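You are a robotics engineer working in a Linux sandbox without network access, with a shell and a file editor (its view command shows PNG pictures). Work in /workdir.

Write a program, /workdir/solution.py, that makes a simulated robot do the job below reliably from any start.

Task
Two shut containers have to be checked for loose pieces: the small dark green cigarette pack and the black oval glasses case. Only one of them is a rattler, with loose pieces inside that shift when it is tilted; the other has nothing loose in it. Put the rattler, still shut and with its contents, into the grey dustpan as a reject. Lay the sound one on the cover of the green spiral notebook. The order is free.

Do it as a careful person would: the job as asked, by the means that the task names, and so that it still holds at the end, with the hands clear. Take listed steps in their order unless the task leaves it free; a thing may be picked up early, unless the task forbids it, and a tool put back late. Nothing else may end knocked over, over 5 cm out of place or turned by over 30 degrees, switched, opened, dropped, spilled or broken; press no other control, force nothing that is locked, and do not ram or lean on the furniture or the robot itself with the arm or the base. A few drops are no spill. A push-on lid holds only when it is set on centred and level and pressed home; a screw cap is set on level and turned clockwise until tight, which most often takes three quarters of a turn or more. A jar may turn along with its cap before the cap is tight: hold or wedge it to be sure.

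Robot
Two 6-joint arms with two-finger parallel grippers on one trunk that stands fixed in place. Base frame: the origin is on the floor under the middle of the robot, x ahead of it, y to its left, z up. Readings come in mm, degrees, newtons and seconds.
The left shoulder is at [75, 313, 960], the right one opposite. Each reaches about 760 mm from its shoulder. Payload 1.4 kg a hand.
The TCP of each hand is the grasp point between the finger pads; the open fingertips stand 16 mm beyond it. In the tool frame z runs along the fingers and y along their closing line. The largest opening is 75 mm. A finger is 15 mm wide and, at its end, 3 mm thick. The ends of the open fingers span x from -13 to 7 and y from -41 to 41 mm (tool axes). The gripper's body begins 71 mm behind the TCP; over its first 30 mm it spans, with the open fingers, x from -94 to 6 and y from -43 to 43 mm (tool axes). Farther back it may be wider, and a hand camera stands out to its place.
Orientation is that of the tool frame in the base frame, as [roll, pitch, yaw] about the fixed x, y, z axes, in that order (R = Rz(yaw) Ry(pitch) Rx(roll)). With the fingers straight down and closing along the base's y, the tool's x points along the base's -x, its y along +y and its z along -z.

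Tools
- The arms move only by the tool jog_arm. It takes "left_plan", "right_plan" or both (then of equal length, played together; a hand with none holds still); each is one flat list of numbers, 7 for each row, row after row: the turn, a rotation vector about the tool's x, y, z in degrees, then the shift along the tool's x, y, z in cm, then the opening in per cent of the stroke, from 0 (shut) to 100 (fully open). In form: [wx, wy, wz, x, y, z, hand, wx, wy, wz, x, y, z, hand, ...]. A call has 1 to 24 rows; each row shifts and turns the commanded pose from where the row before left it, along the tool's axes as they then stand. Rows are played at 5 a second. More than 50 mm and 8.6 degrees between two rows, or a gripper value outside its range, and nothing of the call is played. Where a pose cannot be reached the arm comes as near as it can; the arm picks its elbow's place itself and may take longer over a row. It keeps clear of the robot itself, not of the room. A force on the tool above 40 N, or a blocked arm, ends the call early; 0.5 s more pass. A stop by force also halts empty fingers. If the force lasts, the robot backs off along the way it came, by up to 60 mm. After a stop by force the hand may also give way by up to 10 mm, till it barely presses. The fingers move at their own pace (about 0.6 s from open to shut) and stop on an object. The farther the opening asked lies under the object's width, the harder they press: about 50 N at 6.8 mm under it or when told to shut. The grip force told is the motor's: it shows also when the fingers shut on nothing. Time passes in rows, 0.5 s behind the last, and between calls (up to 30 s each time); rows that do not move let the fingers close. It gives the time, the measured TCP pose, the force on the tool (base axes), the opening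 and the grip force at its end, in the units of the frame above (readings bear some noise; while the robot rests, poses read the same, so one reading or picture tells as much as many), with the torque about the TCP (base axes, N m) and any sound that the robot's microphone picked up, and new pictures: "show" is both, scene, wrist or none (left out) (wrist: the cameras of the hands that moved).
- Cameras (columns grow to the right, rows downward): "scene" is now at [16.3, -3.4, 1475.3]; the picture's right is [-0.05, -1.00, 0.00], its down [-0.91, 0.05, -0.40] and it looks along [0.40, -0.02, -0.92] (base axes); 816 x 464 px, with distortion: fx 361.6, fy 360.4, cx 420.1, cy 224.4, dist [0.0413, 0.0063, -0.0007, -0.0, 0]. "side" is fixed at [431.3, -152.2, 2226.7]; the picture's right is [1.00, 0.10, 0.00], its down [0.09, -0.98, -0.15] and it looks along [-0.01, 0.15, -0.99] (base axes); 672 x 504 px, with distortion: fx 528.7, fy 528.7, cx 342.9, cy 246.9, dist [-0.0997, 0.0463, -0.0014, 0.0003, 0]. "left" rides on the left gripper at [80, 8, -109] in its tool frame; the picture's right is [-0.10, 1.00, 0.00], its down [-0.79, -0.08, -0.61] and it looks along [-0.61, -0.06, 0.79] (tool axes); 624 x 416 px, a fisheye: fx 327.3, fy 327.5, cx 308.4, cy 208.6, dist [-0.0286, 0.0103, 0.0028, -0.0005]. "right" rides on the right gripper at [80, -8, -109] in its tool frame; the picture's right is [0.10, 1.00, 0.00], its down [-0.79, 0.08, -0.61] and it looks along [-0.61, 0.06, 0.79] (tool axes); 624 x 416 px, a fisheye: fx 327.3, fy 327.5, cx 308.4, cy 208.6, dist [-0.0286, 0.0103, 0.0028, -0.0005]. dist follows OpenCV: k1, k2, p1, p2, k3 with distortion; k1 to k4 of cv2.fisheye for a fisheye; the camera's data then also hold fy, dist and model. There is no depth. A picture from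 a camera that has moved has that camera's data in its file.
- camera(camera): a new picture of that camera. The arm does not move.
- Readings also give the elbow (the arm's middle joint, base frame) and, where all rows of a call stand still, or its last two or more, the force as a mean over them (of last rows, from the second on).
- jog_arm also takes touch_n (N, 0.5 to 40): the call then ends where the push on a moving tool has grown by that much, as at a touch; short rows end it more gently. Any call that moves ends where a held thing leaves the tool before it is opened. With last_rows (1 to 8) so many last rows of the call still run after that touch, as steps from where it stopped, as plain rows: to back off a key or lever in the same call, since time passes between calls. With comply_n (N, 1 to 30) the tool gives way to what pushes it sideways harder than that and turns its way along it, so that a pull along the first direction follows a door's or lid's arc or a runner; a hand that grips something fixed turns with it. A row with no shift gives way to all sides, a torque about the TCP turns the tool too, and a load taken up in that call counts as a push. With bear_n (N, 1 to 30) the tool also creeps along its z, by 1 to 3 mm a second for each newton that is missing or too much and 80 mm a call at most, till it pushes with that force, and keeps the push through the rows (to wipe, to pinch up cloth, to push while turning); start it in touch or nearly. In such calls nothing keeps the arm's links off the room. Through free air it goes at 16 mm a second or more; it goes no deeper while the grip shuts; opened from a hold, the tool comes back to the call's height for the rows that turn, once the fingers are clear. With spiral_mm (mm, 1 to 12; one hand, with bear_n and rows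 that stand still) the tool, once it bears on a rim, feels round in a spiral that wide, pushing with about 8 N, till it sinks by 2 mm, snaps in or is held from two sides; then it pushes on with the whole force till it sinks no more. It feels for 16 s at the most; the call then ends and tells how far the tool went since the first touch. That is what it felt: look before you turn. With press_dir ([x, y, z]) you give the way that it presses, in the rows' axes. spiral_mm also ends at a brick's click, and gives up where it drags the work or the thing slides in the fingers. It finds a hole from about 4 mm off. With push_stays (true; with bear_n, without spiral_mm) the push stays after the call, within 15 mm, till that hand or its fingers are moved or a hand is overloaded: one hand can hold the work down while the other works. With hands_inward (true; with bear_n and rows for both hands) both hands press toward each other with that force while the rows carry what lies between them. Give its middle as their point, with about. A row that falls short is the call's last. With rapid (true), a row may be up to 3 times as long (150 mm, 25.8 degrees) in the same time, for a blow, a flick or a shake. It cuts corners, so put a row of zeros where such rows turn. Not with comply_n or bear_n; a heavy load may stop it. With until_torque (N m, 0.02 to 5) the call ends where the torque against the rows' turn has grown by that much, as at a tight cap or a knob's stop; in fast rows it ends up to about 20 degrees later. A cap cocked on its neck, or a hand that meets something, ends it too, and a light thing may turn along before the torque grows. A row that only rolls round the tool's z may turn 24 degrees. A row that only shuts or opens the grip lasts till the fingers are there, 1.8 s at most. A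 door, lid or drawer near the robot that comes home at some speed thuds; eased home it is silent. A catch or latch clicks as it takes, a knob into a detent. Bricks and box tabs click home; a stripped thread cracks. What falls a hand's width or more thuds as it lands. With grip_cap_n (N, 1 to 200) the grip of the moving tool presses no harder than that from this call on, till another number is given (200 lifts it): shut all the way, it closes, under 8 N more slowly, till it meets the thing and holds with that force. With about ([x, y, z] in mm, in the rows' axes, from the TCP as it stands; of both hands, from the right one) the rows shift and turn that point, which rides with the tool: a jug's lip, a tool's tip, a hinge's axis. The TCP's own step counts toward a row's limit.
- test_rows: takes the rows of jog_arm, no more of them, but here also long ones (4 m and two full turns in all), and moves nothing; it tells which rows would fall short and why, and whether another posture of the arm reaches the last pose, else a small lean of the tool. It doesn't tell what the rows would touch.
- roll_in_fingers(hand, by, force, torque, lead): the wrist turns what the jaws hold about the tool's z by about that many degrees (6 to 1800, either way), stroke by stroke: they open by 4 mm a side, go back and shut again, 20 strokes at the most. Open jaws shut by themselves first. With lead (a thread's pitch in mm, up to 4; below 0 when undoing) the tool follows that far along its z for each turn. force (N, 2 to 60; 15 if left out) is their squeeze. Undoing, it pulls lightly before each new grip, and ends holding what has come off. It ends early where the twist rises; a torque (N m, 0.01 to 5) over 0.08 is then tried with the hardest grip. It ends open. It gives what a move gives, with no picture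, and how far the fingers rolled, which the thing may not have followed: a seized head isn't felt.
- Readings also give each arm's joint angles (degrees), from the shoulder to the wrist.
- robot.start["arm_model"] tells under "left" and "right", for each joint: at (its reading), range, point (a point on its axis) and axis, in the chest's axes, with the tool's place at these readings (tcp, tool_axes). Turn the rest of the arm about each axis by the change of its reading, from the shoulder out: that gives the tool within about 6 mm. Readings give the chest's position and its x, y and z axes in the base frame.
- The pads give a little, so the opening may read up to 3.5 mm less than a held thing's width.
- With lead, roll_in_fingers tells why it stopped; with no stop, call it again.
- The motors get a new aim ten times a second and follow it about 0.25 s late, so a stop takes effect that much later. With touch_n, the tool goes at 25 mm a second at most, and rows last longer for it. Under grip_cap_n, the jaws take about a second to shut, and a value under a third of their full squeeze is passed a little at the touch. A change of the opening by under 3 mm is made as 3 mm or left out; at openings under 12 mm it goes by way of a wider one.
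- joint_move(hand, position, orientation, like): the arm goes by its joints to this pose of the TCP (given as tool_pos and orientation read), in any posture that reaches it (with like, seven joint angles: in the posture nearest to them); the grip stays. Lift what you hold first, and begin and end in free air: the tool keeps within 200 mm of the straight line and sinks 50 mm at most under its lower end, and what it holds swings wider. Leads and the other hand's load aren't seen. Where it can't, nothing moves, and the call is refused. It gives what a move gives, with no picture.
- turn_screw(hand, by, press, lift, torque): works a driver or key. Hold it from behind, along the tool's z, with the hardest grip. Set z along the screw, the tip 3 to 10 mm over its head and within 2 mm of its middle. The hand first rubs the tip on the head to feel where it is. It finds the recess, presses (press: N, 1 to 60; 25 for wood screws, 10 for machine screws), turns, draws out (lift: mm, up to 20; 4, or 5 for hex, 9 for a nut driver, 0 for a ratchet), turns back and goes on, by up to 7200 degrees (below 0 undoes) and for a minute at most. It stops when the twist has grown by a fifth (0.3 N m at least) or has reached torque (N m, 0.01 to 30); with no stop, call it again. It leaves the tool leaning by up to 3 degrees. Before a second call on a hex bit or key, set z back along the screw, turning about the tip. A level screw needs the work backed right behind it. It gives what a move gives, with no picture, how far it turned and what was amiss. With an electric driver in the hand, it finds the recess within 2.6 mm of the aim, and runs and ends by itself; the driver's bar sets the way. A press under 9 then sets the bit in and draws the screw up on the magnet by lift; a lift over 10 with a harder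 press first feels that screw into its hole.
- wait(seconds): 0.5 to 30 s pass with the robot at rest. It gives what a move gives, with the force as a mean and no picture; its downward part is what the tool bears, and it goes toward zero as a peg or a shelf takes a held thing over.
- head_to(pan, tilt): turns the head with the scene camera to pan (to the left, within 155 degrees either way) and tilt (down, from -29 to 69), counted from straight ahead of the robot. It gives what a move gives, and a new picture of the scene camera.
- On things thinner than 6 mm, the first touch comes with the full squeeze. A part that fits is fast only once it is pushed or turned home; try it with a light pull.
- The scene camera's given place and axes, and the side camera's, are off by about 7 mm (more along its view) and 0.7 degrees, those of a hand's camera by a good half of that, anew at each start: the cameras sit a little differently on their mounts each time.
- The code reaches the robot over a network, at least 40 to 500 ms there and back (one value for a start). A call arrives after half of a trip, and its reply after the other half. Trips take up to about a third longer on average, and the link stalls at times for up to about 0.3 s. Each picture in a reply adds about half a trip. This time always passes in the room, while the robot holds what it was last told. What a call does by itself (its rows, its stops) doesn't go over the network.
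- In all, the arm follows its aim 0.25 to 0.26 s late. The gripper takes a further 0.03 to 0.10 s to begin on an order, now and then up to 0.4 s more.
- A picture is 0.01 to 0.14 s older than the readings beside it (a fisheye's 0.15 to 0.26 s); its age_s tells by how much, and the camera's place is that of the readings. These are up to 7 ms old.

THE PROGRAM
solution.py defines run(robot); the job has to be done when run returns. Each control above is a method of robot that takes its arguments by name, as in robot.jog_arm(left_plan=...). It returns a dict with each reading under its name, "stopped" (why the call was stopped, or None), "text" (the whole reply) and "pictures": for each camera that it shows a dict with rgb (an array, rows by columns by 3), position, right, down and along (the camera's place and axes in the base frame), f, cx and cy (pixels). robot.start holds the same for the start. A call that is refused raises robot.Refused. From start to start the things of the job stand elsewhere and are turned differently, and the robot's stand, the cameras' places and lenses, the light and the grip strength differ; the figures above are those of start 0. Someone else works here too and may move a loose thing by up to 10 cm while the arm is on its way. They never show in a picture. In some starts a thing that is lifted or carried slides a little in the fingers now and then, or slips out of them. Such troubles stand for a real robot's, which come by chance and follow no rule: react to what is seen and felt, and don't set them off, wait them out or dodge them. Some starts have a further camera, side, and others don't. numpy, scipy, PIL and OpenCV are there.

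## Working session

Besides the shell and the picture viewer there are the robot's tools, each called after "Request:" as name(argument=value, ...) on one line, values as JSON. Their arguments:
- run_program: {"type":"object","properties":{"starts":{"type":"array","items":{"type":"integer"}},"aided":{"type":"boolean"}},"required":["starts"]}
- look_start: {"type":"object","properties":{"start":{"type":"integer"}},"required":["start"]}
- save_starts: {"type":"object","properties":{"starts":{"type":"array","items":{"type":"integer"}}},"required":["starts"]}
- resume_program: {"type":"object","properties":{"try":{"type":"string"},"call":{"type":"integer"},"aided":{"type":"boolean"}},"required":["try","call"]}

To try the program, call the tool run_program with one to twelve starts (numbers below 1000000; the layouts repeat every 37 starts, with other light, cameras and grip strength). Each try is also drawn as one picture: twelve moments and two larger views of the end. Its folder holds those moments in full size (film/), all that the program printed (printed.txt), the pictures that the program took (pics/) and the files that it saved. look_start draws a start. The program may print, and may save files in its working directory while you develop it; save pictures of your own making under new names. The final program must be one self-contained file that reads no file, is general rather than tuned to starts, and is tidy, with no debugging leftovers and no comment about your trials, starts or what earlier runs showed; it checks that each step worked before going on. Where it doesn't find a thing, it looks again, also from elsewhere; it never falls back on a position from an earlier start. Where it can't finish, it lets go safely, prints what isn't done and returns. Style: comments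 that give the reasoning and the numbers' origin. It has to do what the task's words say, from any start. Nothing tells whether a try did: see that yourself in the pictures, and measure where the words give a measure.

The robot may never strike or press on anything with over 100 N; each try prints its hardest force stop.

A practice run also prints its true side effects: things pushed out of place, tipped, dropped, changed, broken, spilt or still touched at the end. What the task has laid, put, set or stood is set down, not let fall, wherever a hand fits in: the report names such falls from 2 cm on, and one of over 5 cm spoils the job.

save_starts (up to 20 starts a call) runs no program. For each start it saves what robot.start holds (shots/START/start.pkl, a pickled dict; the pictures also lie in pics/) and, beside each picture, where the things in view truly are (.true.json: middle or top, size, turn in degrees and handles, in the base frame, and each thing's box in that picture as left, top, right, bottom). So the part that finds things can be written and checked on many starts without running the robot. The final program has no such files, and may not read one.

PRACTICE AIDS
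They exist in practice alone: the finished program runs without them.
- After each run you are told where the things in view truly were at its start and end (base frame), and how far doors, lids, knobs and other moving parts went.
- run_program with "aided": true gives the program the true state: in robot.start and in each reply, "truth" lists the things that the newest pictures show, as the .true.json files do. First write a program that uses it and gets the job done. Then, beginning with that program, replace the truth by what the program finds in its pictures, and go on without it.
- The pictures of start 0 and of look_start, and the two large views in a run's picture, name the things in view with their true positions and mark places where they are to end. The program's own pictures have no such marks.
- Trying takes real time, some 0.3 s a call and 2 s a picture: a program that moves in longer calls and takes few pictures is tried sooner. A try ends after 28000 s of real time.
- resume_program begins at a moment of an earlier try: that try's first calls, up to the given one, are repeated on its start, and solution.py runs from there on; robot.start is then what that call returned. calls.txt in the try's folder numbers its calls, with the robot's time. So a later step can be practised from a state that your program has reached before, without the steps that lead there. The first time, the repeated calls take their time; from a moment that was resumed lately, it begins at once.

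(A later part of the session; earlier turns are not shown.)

```bash
cd /workdir; ls; ls src dev runs | head -150; wc -l src/*
```

```text
dev
pics
runs
shots
solution.py
src
start0
dev:
a1.py
a2.py
a3.py
a4.py
a5.py
a6.py
avg.py
build.sh
cam0.py
data.py
e10.py
e11.py
e12.py
e13.py
e14.py
e15.py
e16.py
e17.py
e18.py
e19.py
e2.py
e20.py
e21.py
e3.py
e4.py
e5.py
e6.py
e7.py
e8.py
e9.py
fake.py
fing.py
held.py
holds.py
kin.py
lay.py
lib0.py
lp.py
m1.png
m2.png
m3.py
m_004_start17.png
m_004_start9.png
mont.py
ortho2.py
ortho_all.py
ov.py
p1.py
p2.py
p3.py
p4.py
p5.py
pics.py
plot.py
short.py
sub.py
summ.py
surveys.pkl
t1.py
t10.py
t11.py
t12.py
t13.py
t14.py
t15.py
t16.py
t17.py
t18.py
t19.py
t2.py
t20.py
t21.py
t22.py
t23.py
t24.py
t25.py
t26.py
t3.py
t4.py
t5.py
t6.py
t7.py
t8.py
t9.py
tail.py
tr.sh
v3
vt.py

runs:
003_start0
004_start17
004_start9
005_start12
005_start4
006_start12
007_start12
008_start12
009_start12
010_start1
011_start16
012_start49
013_start1003
014_start77777
015_start23
016_start12
017_start12
018_start12
019_start12
020_start12
021_start12
022_start12
023_start12
024_start12
025_start1
025_start14
025_start16
025_start19
025_start3
025_start5
025_start8
025_start9
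026_start14
026_start9
027_start14
027_start9
028_start6
029_start1
029_start34
030_start19
030_start5
031_start16
031_start19
031_start34
031_start5
032_start1
032_start12
033_start0
033_start16
033_start18
033_start21
033_start25
033_start5
034_start4
035_start12
035_start4
036_start0
036_start16
036_start21
   72 src/a_head.py
   94 src/b_things.py
  307 src/c_vision.py
  241 src/d_arm.py
  256 src/e_plan.py
  207 src/f_hand.py
  216 src/g_job.py
 1393 total
```

```bash
cd /workdir; cat src/a_head.py src/b_things.py src/c_vision.py
```

```text
"""Check two shut containers for loose pieces and sort them.

Lengths are in mm, angles in radians and places in the robot's base frame, unless a comment says
otherwise. A pose is a 4 x 4 matrix.
"""
from copy import copy
from dataclasses import dataclass, replace
from functools import partial

import cv2
import numpy as np
from scipy.spatial.transform import Rotation

rad = np.radians
UP = np.array([0.0, 0.0, 1.0])
DESK = 743.0        # height of the desk and of the round top beside it
MIDDLE = np.array([500.0, 60.0, DESK])      # of the area in which the two arms work
RANGE = 600.0       # a circle of this radius about it takes in all that they reach on the desk
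CARRY = 80.0        # height at which things are carried: low, but over the dustpan's 64 mm when the arm sags


# ---------------------------------------------------------------------------------- geometry

def turn(axis, angle):
    """Rotation matrix about the x, y or z axis (0, 1 or 2)."""
    c, s = np.cos(angle), np.sin(angle)
    i, j = (axis + 1) % 3, (axis + 2) % 3
    matrix = np.eye(3)
    matrix[i, i], matrix[i, j], matrix[j, i], matrix[j, j] = c, -s, s, c
    return matrix


def pose(place, axes):
    matrix = np.eye(4)
    matrix[:3, :3], matrix[:3, 3] = axes, place
    return matrix


def apply(frame, points):
    return np.asarray(points, float) @ frame[:3, :3].T + frame[:3, 3]


def shifted(frame, step):
    return pose(frame[:3, 3] + step, frame[:3, :3])


def wrap(angle):
    return (angle + np.pi) % (2 * np.pi) - np.pi


def bearing(vector):
    return np.arctan2(vector[1], vector[0])


def apart(a, b):
    """Distance of two places, seen from above."""
    return float(np.hypot(a[0] - b[0], a[1] - b[1]))


def rectangle(x0, x1, half_width, z):
    """Closed loop that runs anticlockwise, seen from above."""
    return np.array([[x0, -half_width, z], [x1, -half_width, z], [x1, half_width, z],
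                     [x0, half_width, z], [x0, -half_width, z]], float)


def along(line, count):
    """That many evenly spaced points on a polyline."""
    run = np.r_[0, np.cumsum(np.linalg.norm(np.diff(line, axis=0), axis=1))]
    at = np.linspace(0, run[-1], count)
    return np.stack([np.interp(at, run, line[:, k]) for k in range(line.shape[1])], axis=1)


# ------------------------------------------------------------------------------------ things

# The colour of a patch, or what an edge has more of on its left side. ANY is a step either way.
DARK, GREEN, LIGHT, ANY = range(4)


@dataclass(frozen=True, eq=False)
class Kind:
    """Shape of a thing, measured in close pictures.

    Its x runs along its length, and its origin lies under its middle.
    """
    name: str
    size: tuple
    hull: np.ndarray = None     # points of a dark convex body, whose silhouette is looked for
    lines: tuple = ()           # (polyline, DARK / GREEN / ANY) of further edges
    patches: tuple = ()         # (x from, x to, half width, colour) of plain parts of its top
    level: float = 0.0          # height at which most of its edges lie
    two_ended: bool = False     # whether its two ends look different
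    glossy: bool = False        # whether its sides can mirror the desk, so that only its top shows
    shifts: tuple = ()          # how far from its middle it can be gripped, the best first
    widths: tuple = ()          # the least and the most that the fingers read in a square grip
    squeeze: float = 0.0        # force of the grip, in N
    blocks: tuple = ()          # (x from, x to, y from, y to, top) of boxes that a hand must keep out of
    bed: tuple = None           # (x from, x to, half width, height) of the area on which things are laid

    def spots(self):
        """For each patch, 16 points spread over it, and its colour."""
        return [(np.array([[x, y, self.level] for x in np.linspace(x0, x1, 4) for y in np.linspace(-half, half, 4)]),
                 colour) for x0, x1, half, colour in self.patches]


def rounded_body(length, width, height, plan, section):
    """Points on a superellipsoid; the two exponents tell how square its plan and section are."""
    def power(value, exponent):
        return np.sign(value) * np.abs(value) ** (2 / exponent)
    around, up = np.meshgrid((np.arange(64) + 0.5) * np.pi / 32, np.linspace(-1.57, 1.57, 21))
    inset = width / 2 * (1 - power(np.cos(up), section))
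    end = 0.62 * width - inset
    x = np.sign(np.cos(around)) * (length / 2 - 0.62 * width) + end * power(np.cos(around), plan)
    y = (width / 2 - inset) * power(np.sin(around), plan)
    return np.stack([x, y, height / 2 * (1 + power(np.sin(up), section))], axis=-1).reshape(-1, 3)


def upset(kind, order, *patches):
    """A container as it may lie after a fall: its axes in another order, and only these patches known."""
    size = tuple(kind.size[axis] for axis in order)
    return replace(kind, size=size, hull=(kind.hull - kind.size[2] / 2 * UP)[:, order] + size[2] / 2 * UP,
                   lines=(), patches=patches, level=kind.level * size[2] / kind.size[2])


def strap_reach(x):
    """How far from the case's axis its stiff strap stands out; it arches along one side, at half height."""
    return 42 - 0.0046 * x ** 2


# A carton takes only a light grip; 15 N is still some 70 times its weight.
PACK = Kind('cigarette pack', (88, 46, 21), level=21, two_ended=True, glossy=True,
            shifts=(0, 14, 26), widths=(40, 51), squeeze=15, blocks=((-44, 44, -23, 23, 21),),
            patches=((-6, 38, 17, GREEN), (-37, -17, 15, LIGHT)),
            hull=np.vstack([rectangle(-43.8, 43.8, 23, 0), rectangle(-43.8, 43.8, 23, 20.5)]),
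            lines=((rectangle(-41.5, -13.5, 18.8, 20.5)[::-1], DARK),))         # its white label
# A finger between the case and its strap would wedge there, so the grip goes round both: 72.5 mm at the middle.
CASE = Kind('glasses case', (159, 61, 39), patches=((-60, 60, 20, DARK),), level=20,
            shifts=(5, -5, 22, 38), widths=(61.5, 73.5), squeeze=25,
            hull=rounded_body(159, 61, 38.5, 2.4, 2.6), blocks=((-80, 80, -31, 31, 40),))
UPSET = {CASE: (upset(CASE, [0, 2, 1], (-60, 60, 10, DARK)),),                      # on its side
         PACK: (upset(PACK, [0, 1, 2], (-6, 38, 17, GREEN)),                        # face down
                upset(PACK, [0, 2, 1], (-6, 38, 6, GREEN)),                         # on its side
                upset(PACK, [1, 2, 0], (-17, 17, 6, GREEN)))}                       # on end
NOTEBOOK = Kind('notebook', (210, 152, 13), patches=((-90, 90, 60, GREEN),), level=12,
                lines=((rectangle(-105, 105, 75, 12), GREEN),),
                blocks=((-105, 105, -77, 77, 13),), bed=(-105, 105, 72, 13))
DUSTPAN = Kind('dustpan', (214, 244, 64), patches=((73, 96, 100, DARK),), level=2, two_ended=True, lines=(
    (rectangle(62, 107, 120, 2), DARK),                                                         # rubber lip
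    (np.array([[97, 121, 3], [-103, 121, 50], [-103, -121, 50], [97, -121, 3]], float), ANY),   # walls' tops
    *((np.array([[50, y, 0], [-68, y, 0]], float), ANY) for y in (121, -121)),                  # side walls' feet
    *((np.array([[-125, y, 46], [-220, y, 52]], float), ANY) for y in (11, -11))),              # handle
    blocks=((-110, -100, -122, 122, 64), (-238, -100, -15, 15, 64),
            *((-110, x, y - 3, y + 3, 34 - 0.235 * x) for y in (121, -121) for x in range(-80, 101, 20))),
    bed=(-100, 62, 117, 2))


@dataclass(frozen=True, eq=False)
class Thing:
    kind: Kind
    place: np.ndarray
    yaw: float

    @property
    def frame(self):
        return pose(self.place, turn(2, self.yaw))


# ------------------------------------------------------------------------------------ vision

class View:
    """A picture with its camera's geometry and a mask of the pixels that can be used."""

    def __init__(self, picture):
        self.place = np.array(picture['position'], float)
        u, _, v = np.linalg.svd(np.array([picture['right'], picture['down'], picture['along']], float))
        self.axes = u @ v
        self.focal = np.array([picture['f'], picture.get('fy', picture['f'])])
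        self.centre = np.array([picture['cx'], picture['cy']])
        self.dist = np.array(picture.get('dist', np.zeros(5)), float)
        self.fisheye = picture.get('model') == 'fisheye'
        # Logarithms make edges equally strong in bright and dim light; the 6 calms the grain of black.
        rgb = np.asarray(picture['rgb'], np.float32)
        self.log = np.log(cv2.GaussianBlur(rgb, (0, 0), 0.6) + 6)
        red, green, blue = np.moveaxis(self.log, 2, 0)
        dark = -self.log.max(axis=2)
        # Most of the room is light grey, which gives its brightness and the camera's colour cast. The
        # greens looked for are far from red but may lean to blue.
        cast = np.clip(np.median(green - red), -0.2, 0.15)
        self.features = np.dstack([dark - np.percentile(dark, 30), np.minimum(green - red - cast, green - blue + 0.25)])
        dark, green = np.moveaxis(self.features, 2, 0)
        self.paint = np.clip(np.dstack([(dark - 0.45) / 0.3, (green - 0.05) / 0.1,
                                        np.minimum((0.8 - dark) / 0.3, (0.25 - green) / 0.1)]), 0, 1)
        self.usable = np.zeros(rgb.shape[:2], np.uint8)
        self.usable[2:-2, 2:-2] = 1
        if self.fisheye:        # the corners beyond 64 degrees are black
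            v, u = np.indices(self.usable.shape)
            self.usable[np.hypot(u - self.centre[0], v - self.centre[1]) > 1.03 * self.focal[0]] = 0

    def pixels(self, points):
        q = (np.asarray(points, float) - self.place) @ self.axes.T
        k = self.dist
        if self.fisheye:
            r = np.maximum(np.hypot(q[..., 0], q[..., 1]), 1e-9)
            t = np.arctan2(r, q[..., 2])
            xy = q[..., :2] * (t * np.polyval([k[3], k[2], k[1], k[0], 1], np.minimum(t * t, 1.5)) / r)[..., None]
        else:
            x, y = (q[..., i] / np.maximum(q[..., 2], 1.0) for i in (0, 1))
            r2 = np.minimum(x * x + y * y, 3.0)     # the lens model holds only inside the picture
            g = np.polyval([k[4], k[1], k[0], 1], r2)
            xy = np.stack([x * g + 2 * k[2] * x * y + k[3] * (r2 + 2 * x * x),
                           y * g + 2 * k[3] * x * y + k[2] * (r2 + 2 * y * y)], axis=-1)
        return np.clip(xy * self.focal + self.centre, -5000, 5000)

    def sample(self, image, pixels):
        """The image's values at a 2-D array of pixels, and whether each of them can be used."""
        u, v = (np.ascontiguousarray(pixels[..., i], np.float32) for i in (0, 1))
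        return (cv2.remap(image, u, v, cv2.INTER_LINEAR, borderMode=cv2.BORDER_REPLICATE),
                cv2.remap(self.usable, u, v, cv2.INTER_NEAREST) > 0)

    def hide(self, points, margin=4):
        """Mask whatever lies behind the convex hull of these points."""
        hull = cv2.convexHull(np.round(self.pixels(points)).astype(np.int32))
        cv2.fillConvexPoly(self.usable, hull, 0)
        cv2.polylines(self.usable, [hull], True, 0, 2 * margin)

    def changed_since(self, earlier):
        """This view, masked except around what has become a third darker since a picture from the same place."""
        darker = cv2.blur((earlier.log - self.log).max(axis=2), (5, 5)) > 0.4
        view = copy(self)
        view.usable = self.usable & cv2.dilate(np.uint8(darker), np.ones((23, 23)))
        return view


def cut(lines, spacing):
    """Cut polylines into short pieces: their starts, their ends and their sort of edge."""
    starts, ends, sorts = [], [], []
    for line, sort in lines:
        points = along(line, 2 + int(np.linalg.norm(np.diff(line, axis=0), axis=1).sum() / spacing))
        starts.append(points[:-1])
        ends.append(points[1:])
        sorts += [sort] * (len(points) - 1)
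    return np.vstack(starts), np.vstack(ends), np.array(sorts)


def edges_of(kind, eye, pieces):
    """The edges that a thing shows to a camera at `eye`, both in the thing's own frame."""
    lines = list(kind.lines)
    if kind.hull is not None:
        sight = -eye / np.linalg.norm(eye)
        right = np.cross(sight, [1.0, 0.0, 0.0])
        right /= np.linalg.norm(right)
        q = (kind.hull - eye) @ np.array([right, np.cross(right, sight), sight]).T
        rim = cv2.convexHull((1000 * q[:, :2] / q[:, 2:]).astype(np.float32), returnPoints=False).ravel()
        lines.append((kind.hull[np.r_[rim, rim[0]]], DARK))
    return cut(lines, 2 * (kind.size[0] + kind.size[1]) / pieces)


def fit_edges(view, edges, project, spread, reaches):
    """Adjust parameters until a model's edges lie on the picture's.

    edges(p) gives the model's pieces of edge, project(p, points) their pixels. The parameters start
    at zero and are held there with the standard deviations `spread`. Each round looks for edges as
    many pixels to either side as `reaches` says. Returns the parameters, the share of the model's
    edges that is in view, and the share of those that the picture confirms.
    """
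    spread = np.asarray(spread, float)
    p = np.zeros(len(spread))
    for reach in reaches:
        starts, ends, sorts = edges(p)
        middles = (starts + ends) / 2
        at = project(p, middles)
        run = project(p, ends) - project(p, starts)
        normal = run[:, ::-1] * [1, -1] / np.maximum(np.linalg.norm(run, axis=1), 1e-6)[:, None]
        # A step is the difference of the means to both sides. They are wide in the early rounds, so
        # that print and the case's thin strap hardly count. All is sampled in half pixels.
        band = max(4, min(int(1.4 * reach), 20))
        steps = np.arange(-2 * reach, 2 * reach + 1) / 2
        across = (np.arange(-2 * reach - band, 2 * reach + band) + 0.5) / 2
        profile, usable = view.sample(view.features, at[:, None] + across[:, None] * normal[:, None])
        profile = np.where((sorts == GREEN)[:, None], profile[..., 1], profile[..., 0])
        sums = np.cumsum(np.pad(profile, ((0, 0), (1, 0))), axis=1)
        rise = (sums[:, 2 * band:] - 2 * sums[:, band:-band] + sums[:, :-2 * band]) / band
        rise *= usable[:, 2 * band - 1:] & usable[:, :1 - 2 * band]
        rise[sorts == ANY] = np.abs(rise[sorts == ANY])
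        best = np.argmax(rise * np.exp(-0.5 * (steps / (reach + 2)) ** 2), axis=1)
        rows = np.arange(len(best))
        peak = np.clip(rise - 0.6 * rise[rows, best][:, None], 0, None) * (np.abs(steps - steps[best][:, None]) <= 2)
        offset = peak @ steps / np.maximum(peak.sum(axis=1), 1e-9)
        seen = usable[:, usable.shape[1] // 2]
        found = seen & (rise[rows, best] > 0.1)         # about three times the grain
        slope = np.stack([((project(p + 0.01 * step, middles) - at) * normal).sum(axis=1) / 0.01
                          for step in np.diag(spread)], axis=1)
        change = np.zeros(len(p))
        for scale in np.geomspace(reach, max(reach / 5, 0.7), 6):
            # Stray edges (shadows, print, the case's strap) fade as the scale shrinks. Neighbouring
            # pieces err alike, so each counts as uncertain by three times the scale.
            weight = found / (1 + ((offset - slope @ change) / scale) ** 2) ** 2 / (3 * scale) ** 2
            change = np.linalg.solve(slope.T * weight @ slope + np.eye(len(p)), slope.T * weight @ offset - p / spread)
        p = p + change * spread
    confirmed = found & (np.abs(offset - slope @ change) < 1.6)
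    return p, seen.mean(), confirmed.sum() / max(seen.sum(), 1)


@dataclass(frozen=True, eq=False)
class Sighting:
    thing: Thing
    tilt: np.ndarray        # rotation from the camera's reported axes to its true ones
    seen: float             # share of its edges that is in view
    quality: float          # share of those that is confirmed; halved if its colours are wrong


def as_shown(thing, tilt, pivot):
    """The pose in which a thing shows to a camera that is tilted about a pivot without knowing it."""
    return pose(pivot - tilt.T @ pivot, tilt.T) @ thing.frame


def refine(view, thing, pivot=None, reaches=(6, 4, 3, 3)):
    """Fit a thing that lies level near this guess.

    Its height is fitted too, by its size in the picture. With a pivot (the TCP, for a hand's camera)
    so is the hand's tilt, as the hand lies up to 6 degrees from its reading.
    """
    def decode(p):
        tilt = np.eye(3) if pivot is None else Rotation.from_rotvec([p[4], p[5], 0]).as_matrix()
        return replace(thing, place=thing.place + p[:3], yaw=thing.yaw + p[3]), tilt

    def frame(p):
        return as_shown(*decode(p), view.place if pivot is None else pivot)

    spread = [30, 30, 10, 0.3] + ([] if pivot is None else [rad(3), rad(3)])
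    p, seen, confirmed = fit_edges(
        view, lambda p: edges_of(thing.kind, apply(np.linalg.inv(frame(p)), view.place), 120),
        lambda p, points: view.pixels(apply(frame(p), points)), spread, reaches)
    colours = [1.0]
    for spots, colour in thing.kind.spots():
        paint, usable = view.sample(view.paint, view.pixels(apply(frame(p), spots))[None])
        if usable.any():        # print, glare or a thing on top may cover up to 40 % of a patch
            colours.append(paint[..., colour][usable].mean() / 0.6)
    return Sighting(*decode(p), seen, confirmed * (1 + min(colours)) / 2)


class Plan:
    """A picture laid flat on a level plane: a square of cells, rows along x and columns along y."""

    def __init__(self, view, middle, radius, cell):
        self.cell = cell
        ticks = np.arange(-radius, radius + cell, cell)
        self.places = np.asarray(middle, float) + np.stack(
            [*np.meshgrid(ticks, ticks, indexing='ij'), np.zeros((len(ticks),) * 2)], axis=-1)
        self.pixels = view.pixels(self.places)


def candidates(view, kind, middle, radius, count):
    """The likeliest poses of a thing within a radius: its edges are slid and turned over the plan."""
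    cell, step = (3.0, rad(9)) if kind.size[0] < 100 else (5.0, rad(4))
    pad = int((0.5 * np.hypot(*kind.size[:2]) + 60) / cell)
    plan = Plan(view, middle + kind.level * UP, radius + pad * cell, cell)
    features, usable = view.sample(cv2.GaussianBlur(view.features, (0, 0), 1.5 if view.fisheye else 0.4), plan.pixels)
    features = cv2.GaussianBlur(features, (0, 0), 1.0)
    usable = cv2.erode(usable.astype(np.uint8), np.ones((3, 3)))
    slopes = [[np.float32(usable * g) for g in np.gradient(features[..., k])] for k in (0, 1)]
    paint = cv2.GaussianBlur(view.sample(view.paint, plan.pixels)[0] * usable[..., None], (0, 0), 1.0)
    matches = {}

    def match(sort, sector):
        """How well each cell suits an edge that faces this way; capped, so no one edge rules."""
        if (sort, sector) not in matches:
            gx, gy = slopes[int(sort == GREEN)]
            c, s = np.float32(np.cos(sector * np.pi / 18)), np.float32(np.sin(sector * np.pi / 18))
            across, aslant = gx * c + gy * s, np.abs(gy * c - gx * s)
            fit = (0.5 * np.abs(across) if sort == ANY else across) - 0.5 * aslant
            matches[sort, sector] = np.clip(fit / 0.12, 0, 1)
        return matches[sort, sector]

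    side = len(usable) - 2 * pad
    best, best_yaw = np.zeros((side, side), np.float32), np.zeros((side, side))
    for yaw in np.arange(0, 2 * np.pi if kind.two_ended else np.pi, step):
        frame = Thing(kind, middle, yaw).frame
        starts, ends, sorts = edges_of(kind, apply(np.linalg.inv(frame), view.place), 28)
        rays = apply(frame, np.stack([starts, ends])) - view.place
        flat = view.place + rays * (middle[2] + kind.level - view.place[2]) / rays[..., 2:] - middle
        score = np.zeros_like(best)
        for start, end, sort in zip(*flat, sorts):
            i, j = pad + np.clip(np.round((start + end)[:2] / 2 / cell).astype(int), -pad, pad)
            score += match(sort, int(round(bearing(end - start) * 18 / np.pi + 9)) % 36)[i:i + side, j:j + side]
        colours = [sum(paint[i:i + side, j:j + side, colour] for i, j in
                       pad + np.round((apply(frame, spots) - middle)[:, :2] / cell).astype(int)) / len(spots)
                   for spots, colour in kind.spots()]
        score *= (1 + np.minimum(np.min(colours, axis=0) / 0.6, 1)) / len(sorts)
        best_yaw[score > best] = yaw
        best = np.maximum(best, score)
    best *= np.linalg.norm((plan.places - middle)[pad:-pad, pad:-pad, :2], axis=2) < radius
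    found = []
    for _ in range(count):
        i, j = np.unravel_index(np.argmax(best), best.shape)
        found.append(Thing(kind, plan.places[i + pad, j + pad] - kind.level * UP, best_yaw[i, j]))
        cv2.circle(best, (int(j), int(i)), int(kind.size[1] / 3 / cell), 0, -1)
    return found


def rank(sighting):
    return sighting.quality * min(1, sighting.seen + 0.4)


def find_from_afar(view, kind, middle, radius):
    """The best sighting of a thing around `middle`, on a support of that height."""
    guesses = candidates(view, kind, middle, radius, 6)
    if kind.size[0] < 100:      # the pack's silhouette depends much on where it lies, so look again around each
        guesses = [candidates(view, kind, guess.place, 25, 1)[0] for guess in guesses]
    if kind.two_ended:
        guesses += [replace(guess, yaw=guess.yaw + np.pi) for guess in guesses]
    best = max((refine(view, guess) for guess in guesses), key=rank)
    # From so far, size tells the height poorly: slide the thing along the line of sight to its support.
    sight = best.thing.place - view.place
    return replace(best, thing=replace(best.thing, place=view.place + sight * (middle[2] - view.place[2]) / sight[2]))


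def find_from_hand(view, expected, pivot):
    """The best sighting of a thing near where it is expected, or up to 130 mm off if it was moved."""
    kind, reaches = expected.kind, (18, 12, 8, 5, 3, 3)
    guesses = [expected] + candidates(view, kind, expected.place, 130, 3)
    if kind.two_ended:
        guesses += [replace(guess, yaw=guess.yaw + np.pi) for guess in guesses[1:]]
    best = max((refine(view, guess, pivot, reaches) for guess in guesses), key=rank)
    # A fit may have caught on a shadow or on the strap, so try again from a little to each side.
    again = [replace(best.thing, place=apply(best.thing.frame, step) * [1, 1, 0] + expected.place * UP)
             for step in ([0, 0, 0], [12, 0, 0], [-12, 0, 0], [0, 5, 0], [0, -5, 0])]
    if kind.glossy:
        again += [replace(guess, kind=replace(kind, hull=kind.hull[kind.hull[:, 2] > 0])) for guess in again]
    best = max([best] + [refine(view, guess, pivot, reaches[1:]) for guess in again], key=rank)
    return replace(best, thing=replace(best.thing, kind=kind))


def or_upset(sighting, postures, find):
    """This sighting, unless it is doubtful and find(posture) fits clearly better for one of the postures."""
    others = [find(posture) for posture in postures if rank(sighting) < 0.85]
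    return max([sighting] + others, key=lambda other: rank(other) - (0 if other is sighting else 0.12))


def strap_side(view, frame):
    """Above zero if the case's strap, a dark line 2 mm wide, shows on its +y side; below zero if on the other."""
    x, across = np.meshgrid(np.linspace(-32, 32, 17), np.arange(-8.0, 7.0), indexing='ij')
    strengths = []
    for side in (1, -1):
        points = np.stack([x, side * (strap_reach(x) + across), np.full_like(x, CASE.level)], axis=-1)
        dark, usable = view.sample(view.features[..., DARK], view.pixels(apply(frame, points)))
        line = (dark[:, 2:-2] - np.maximum(dark[:, :-4], dark[:, 4:])) * (usable[:, :-4] & usable[:, 4:])
        strengths.append(np.clip(line, 0, None).max(axis=1).mean())
    return strengths[0] - strengths[1]


def fit_mount(view, tool):
    """Where the open fingers truly are in a hand camera's picture.

    The camera sits some 3 mm off on its mount, half of what the case leaves free beside each finger.
    Returns the shift, in the tool's axes, and the share of the fingers' outline that was confirmed.
    """
    outline = np.array([[6.5, 58.5, -45], [6.5, 49.5, -24], [6.5, 45, -12], [6.5, 42.5, 0], [6.5, 40.5, 12],
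                        [6, 39, 17], [0, 38, 17], [-6, 37.5, 13], [-13, 37.5, 6], [-25, 37.5, -12], [-40, 37.5, -35]])
    edges = cut([(outline, DARK), (outline[::-1] * [1, -1, 1], DARK)], 2.0)
    shift, _, confirmed = fit_edges(view, lambda p: edges, lambda p, points: view.pixels(apply(tool, points + p)),
                                    [4, 4, 4], (24, 14, 9, 5, 3, 3))
    return shift, confirmed


def hide_hand(view, tool, width):
    """Mask the fingers and the gripper's body in its own camera's picture."""
    for side in (1, -1):
        for part in ([[7, 0, 17], [7, 4, 14], [-13, 0, 8], [7, 8, -14], [-27, 0, -14]],
                     [[7, 8, -14], [-27, 0, -14], [7, 27, -54], [7, 27, -68], [-65, 0, -68]]):
            view.hide(apply(tool, (np.array(part) + [0, width / 2, 0]) * [1, side, 1]))
    view.hide(apply(tool, [[6, y, z] for y in range(-60, 61, 20) for z in (-62, -100)]))
```

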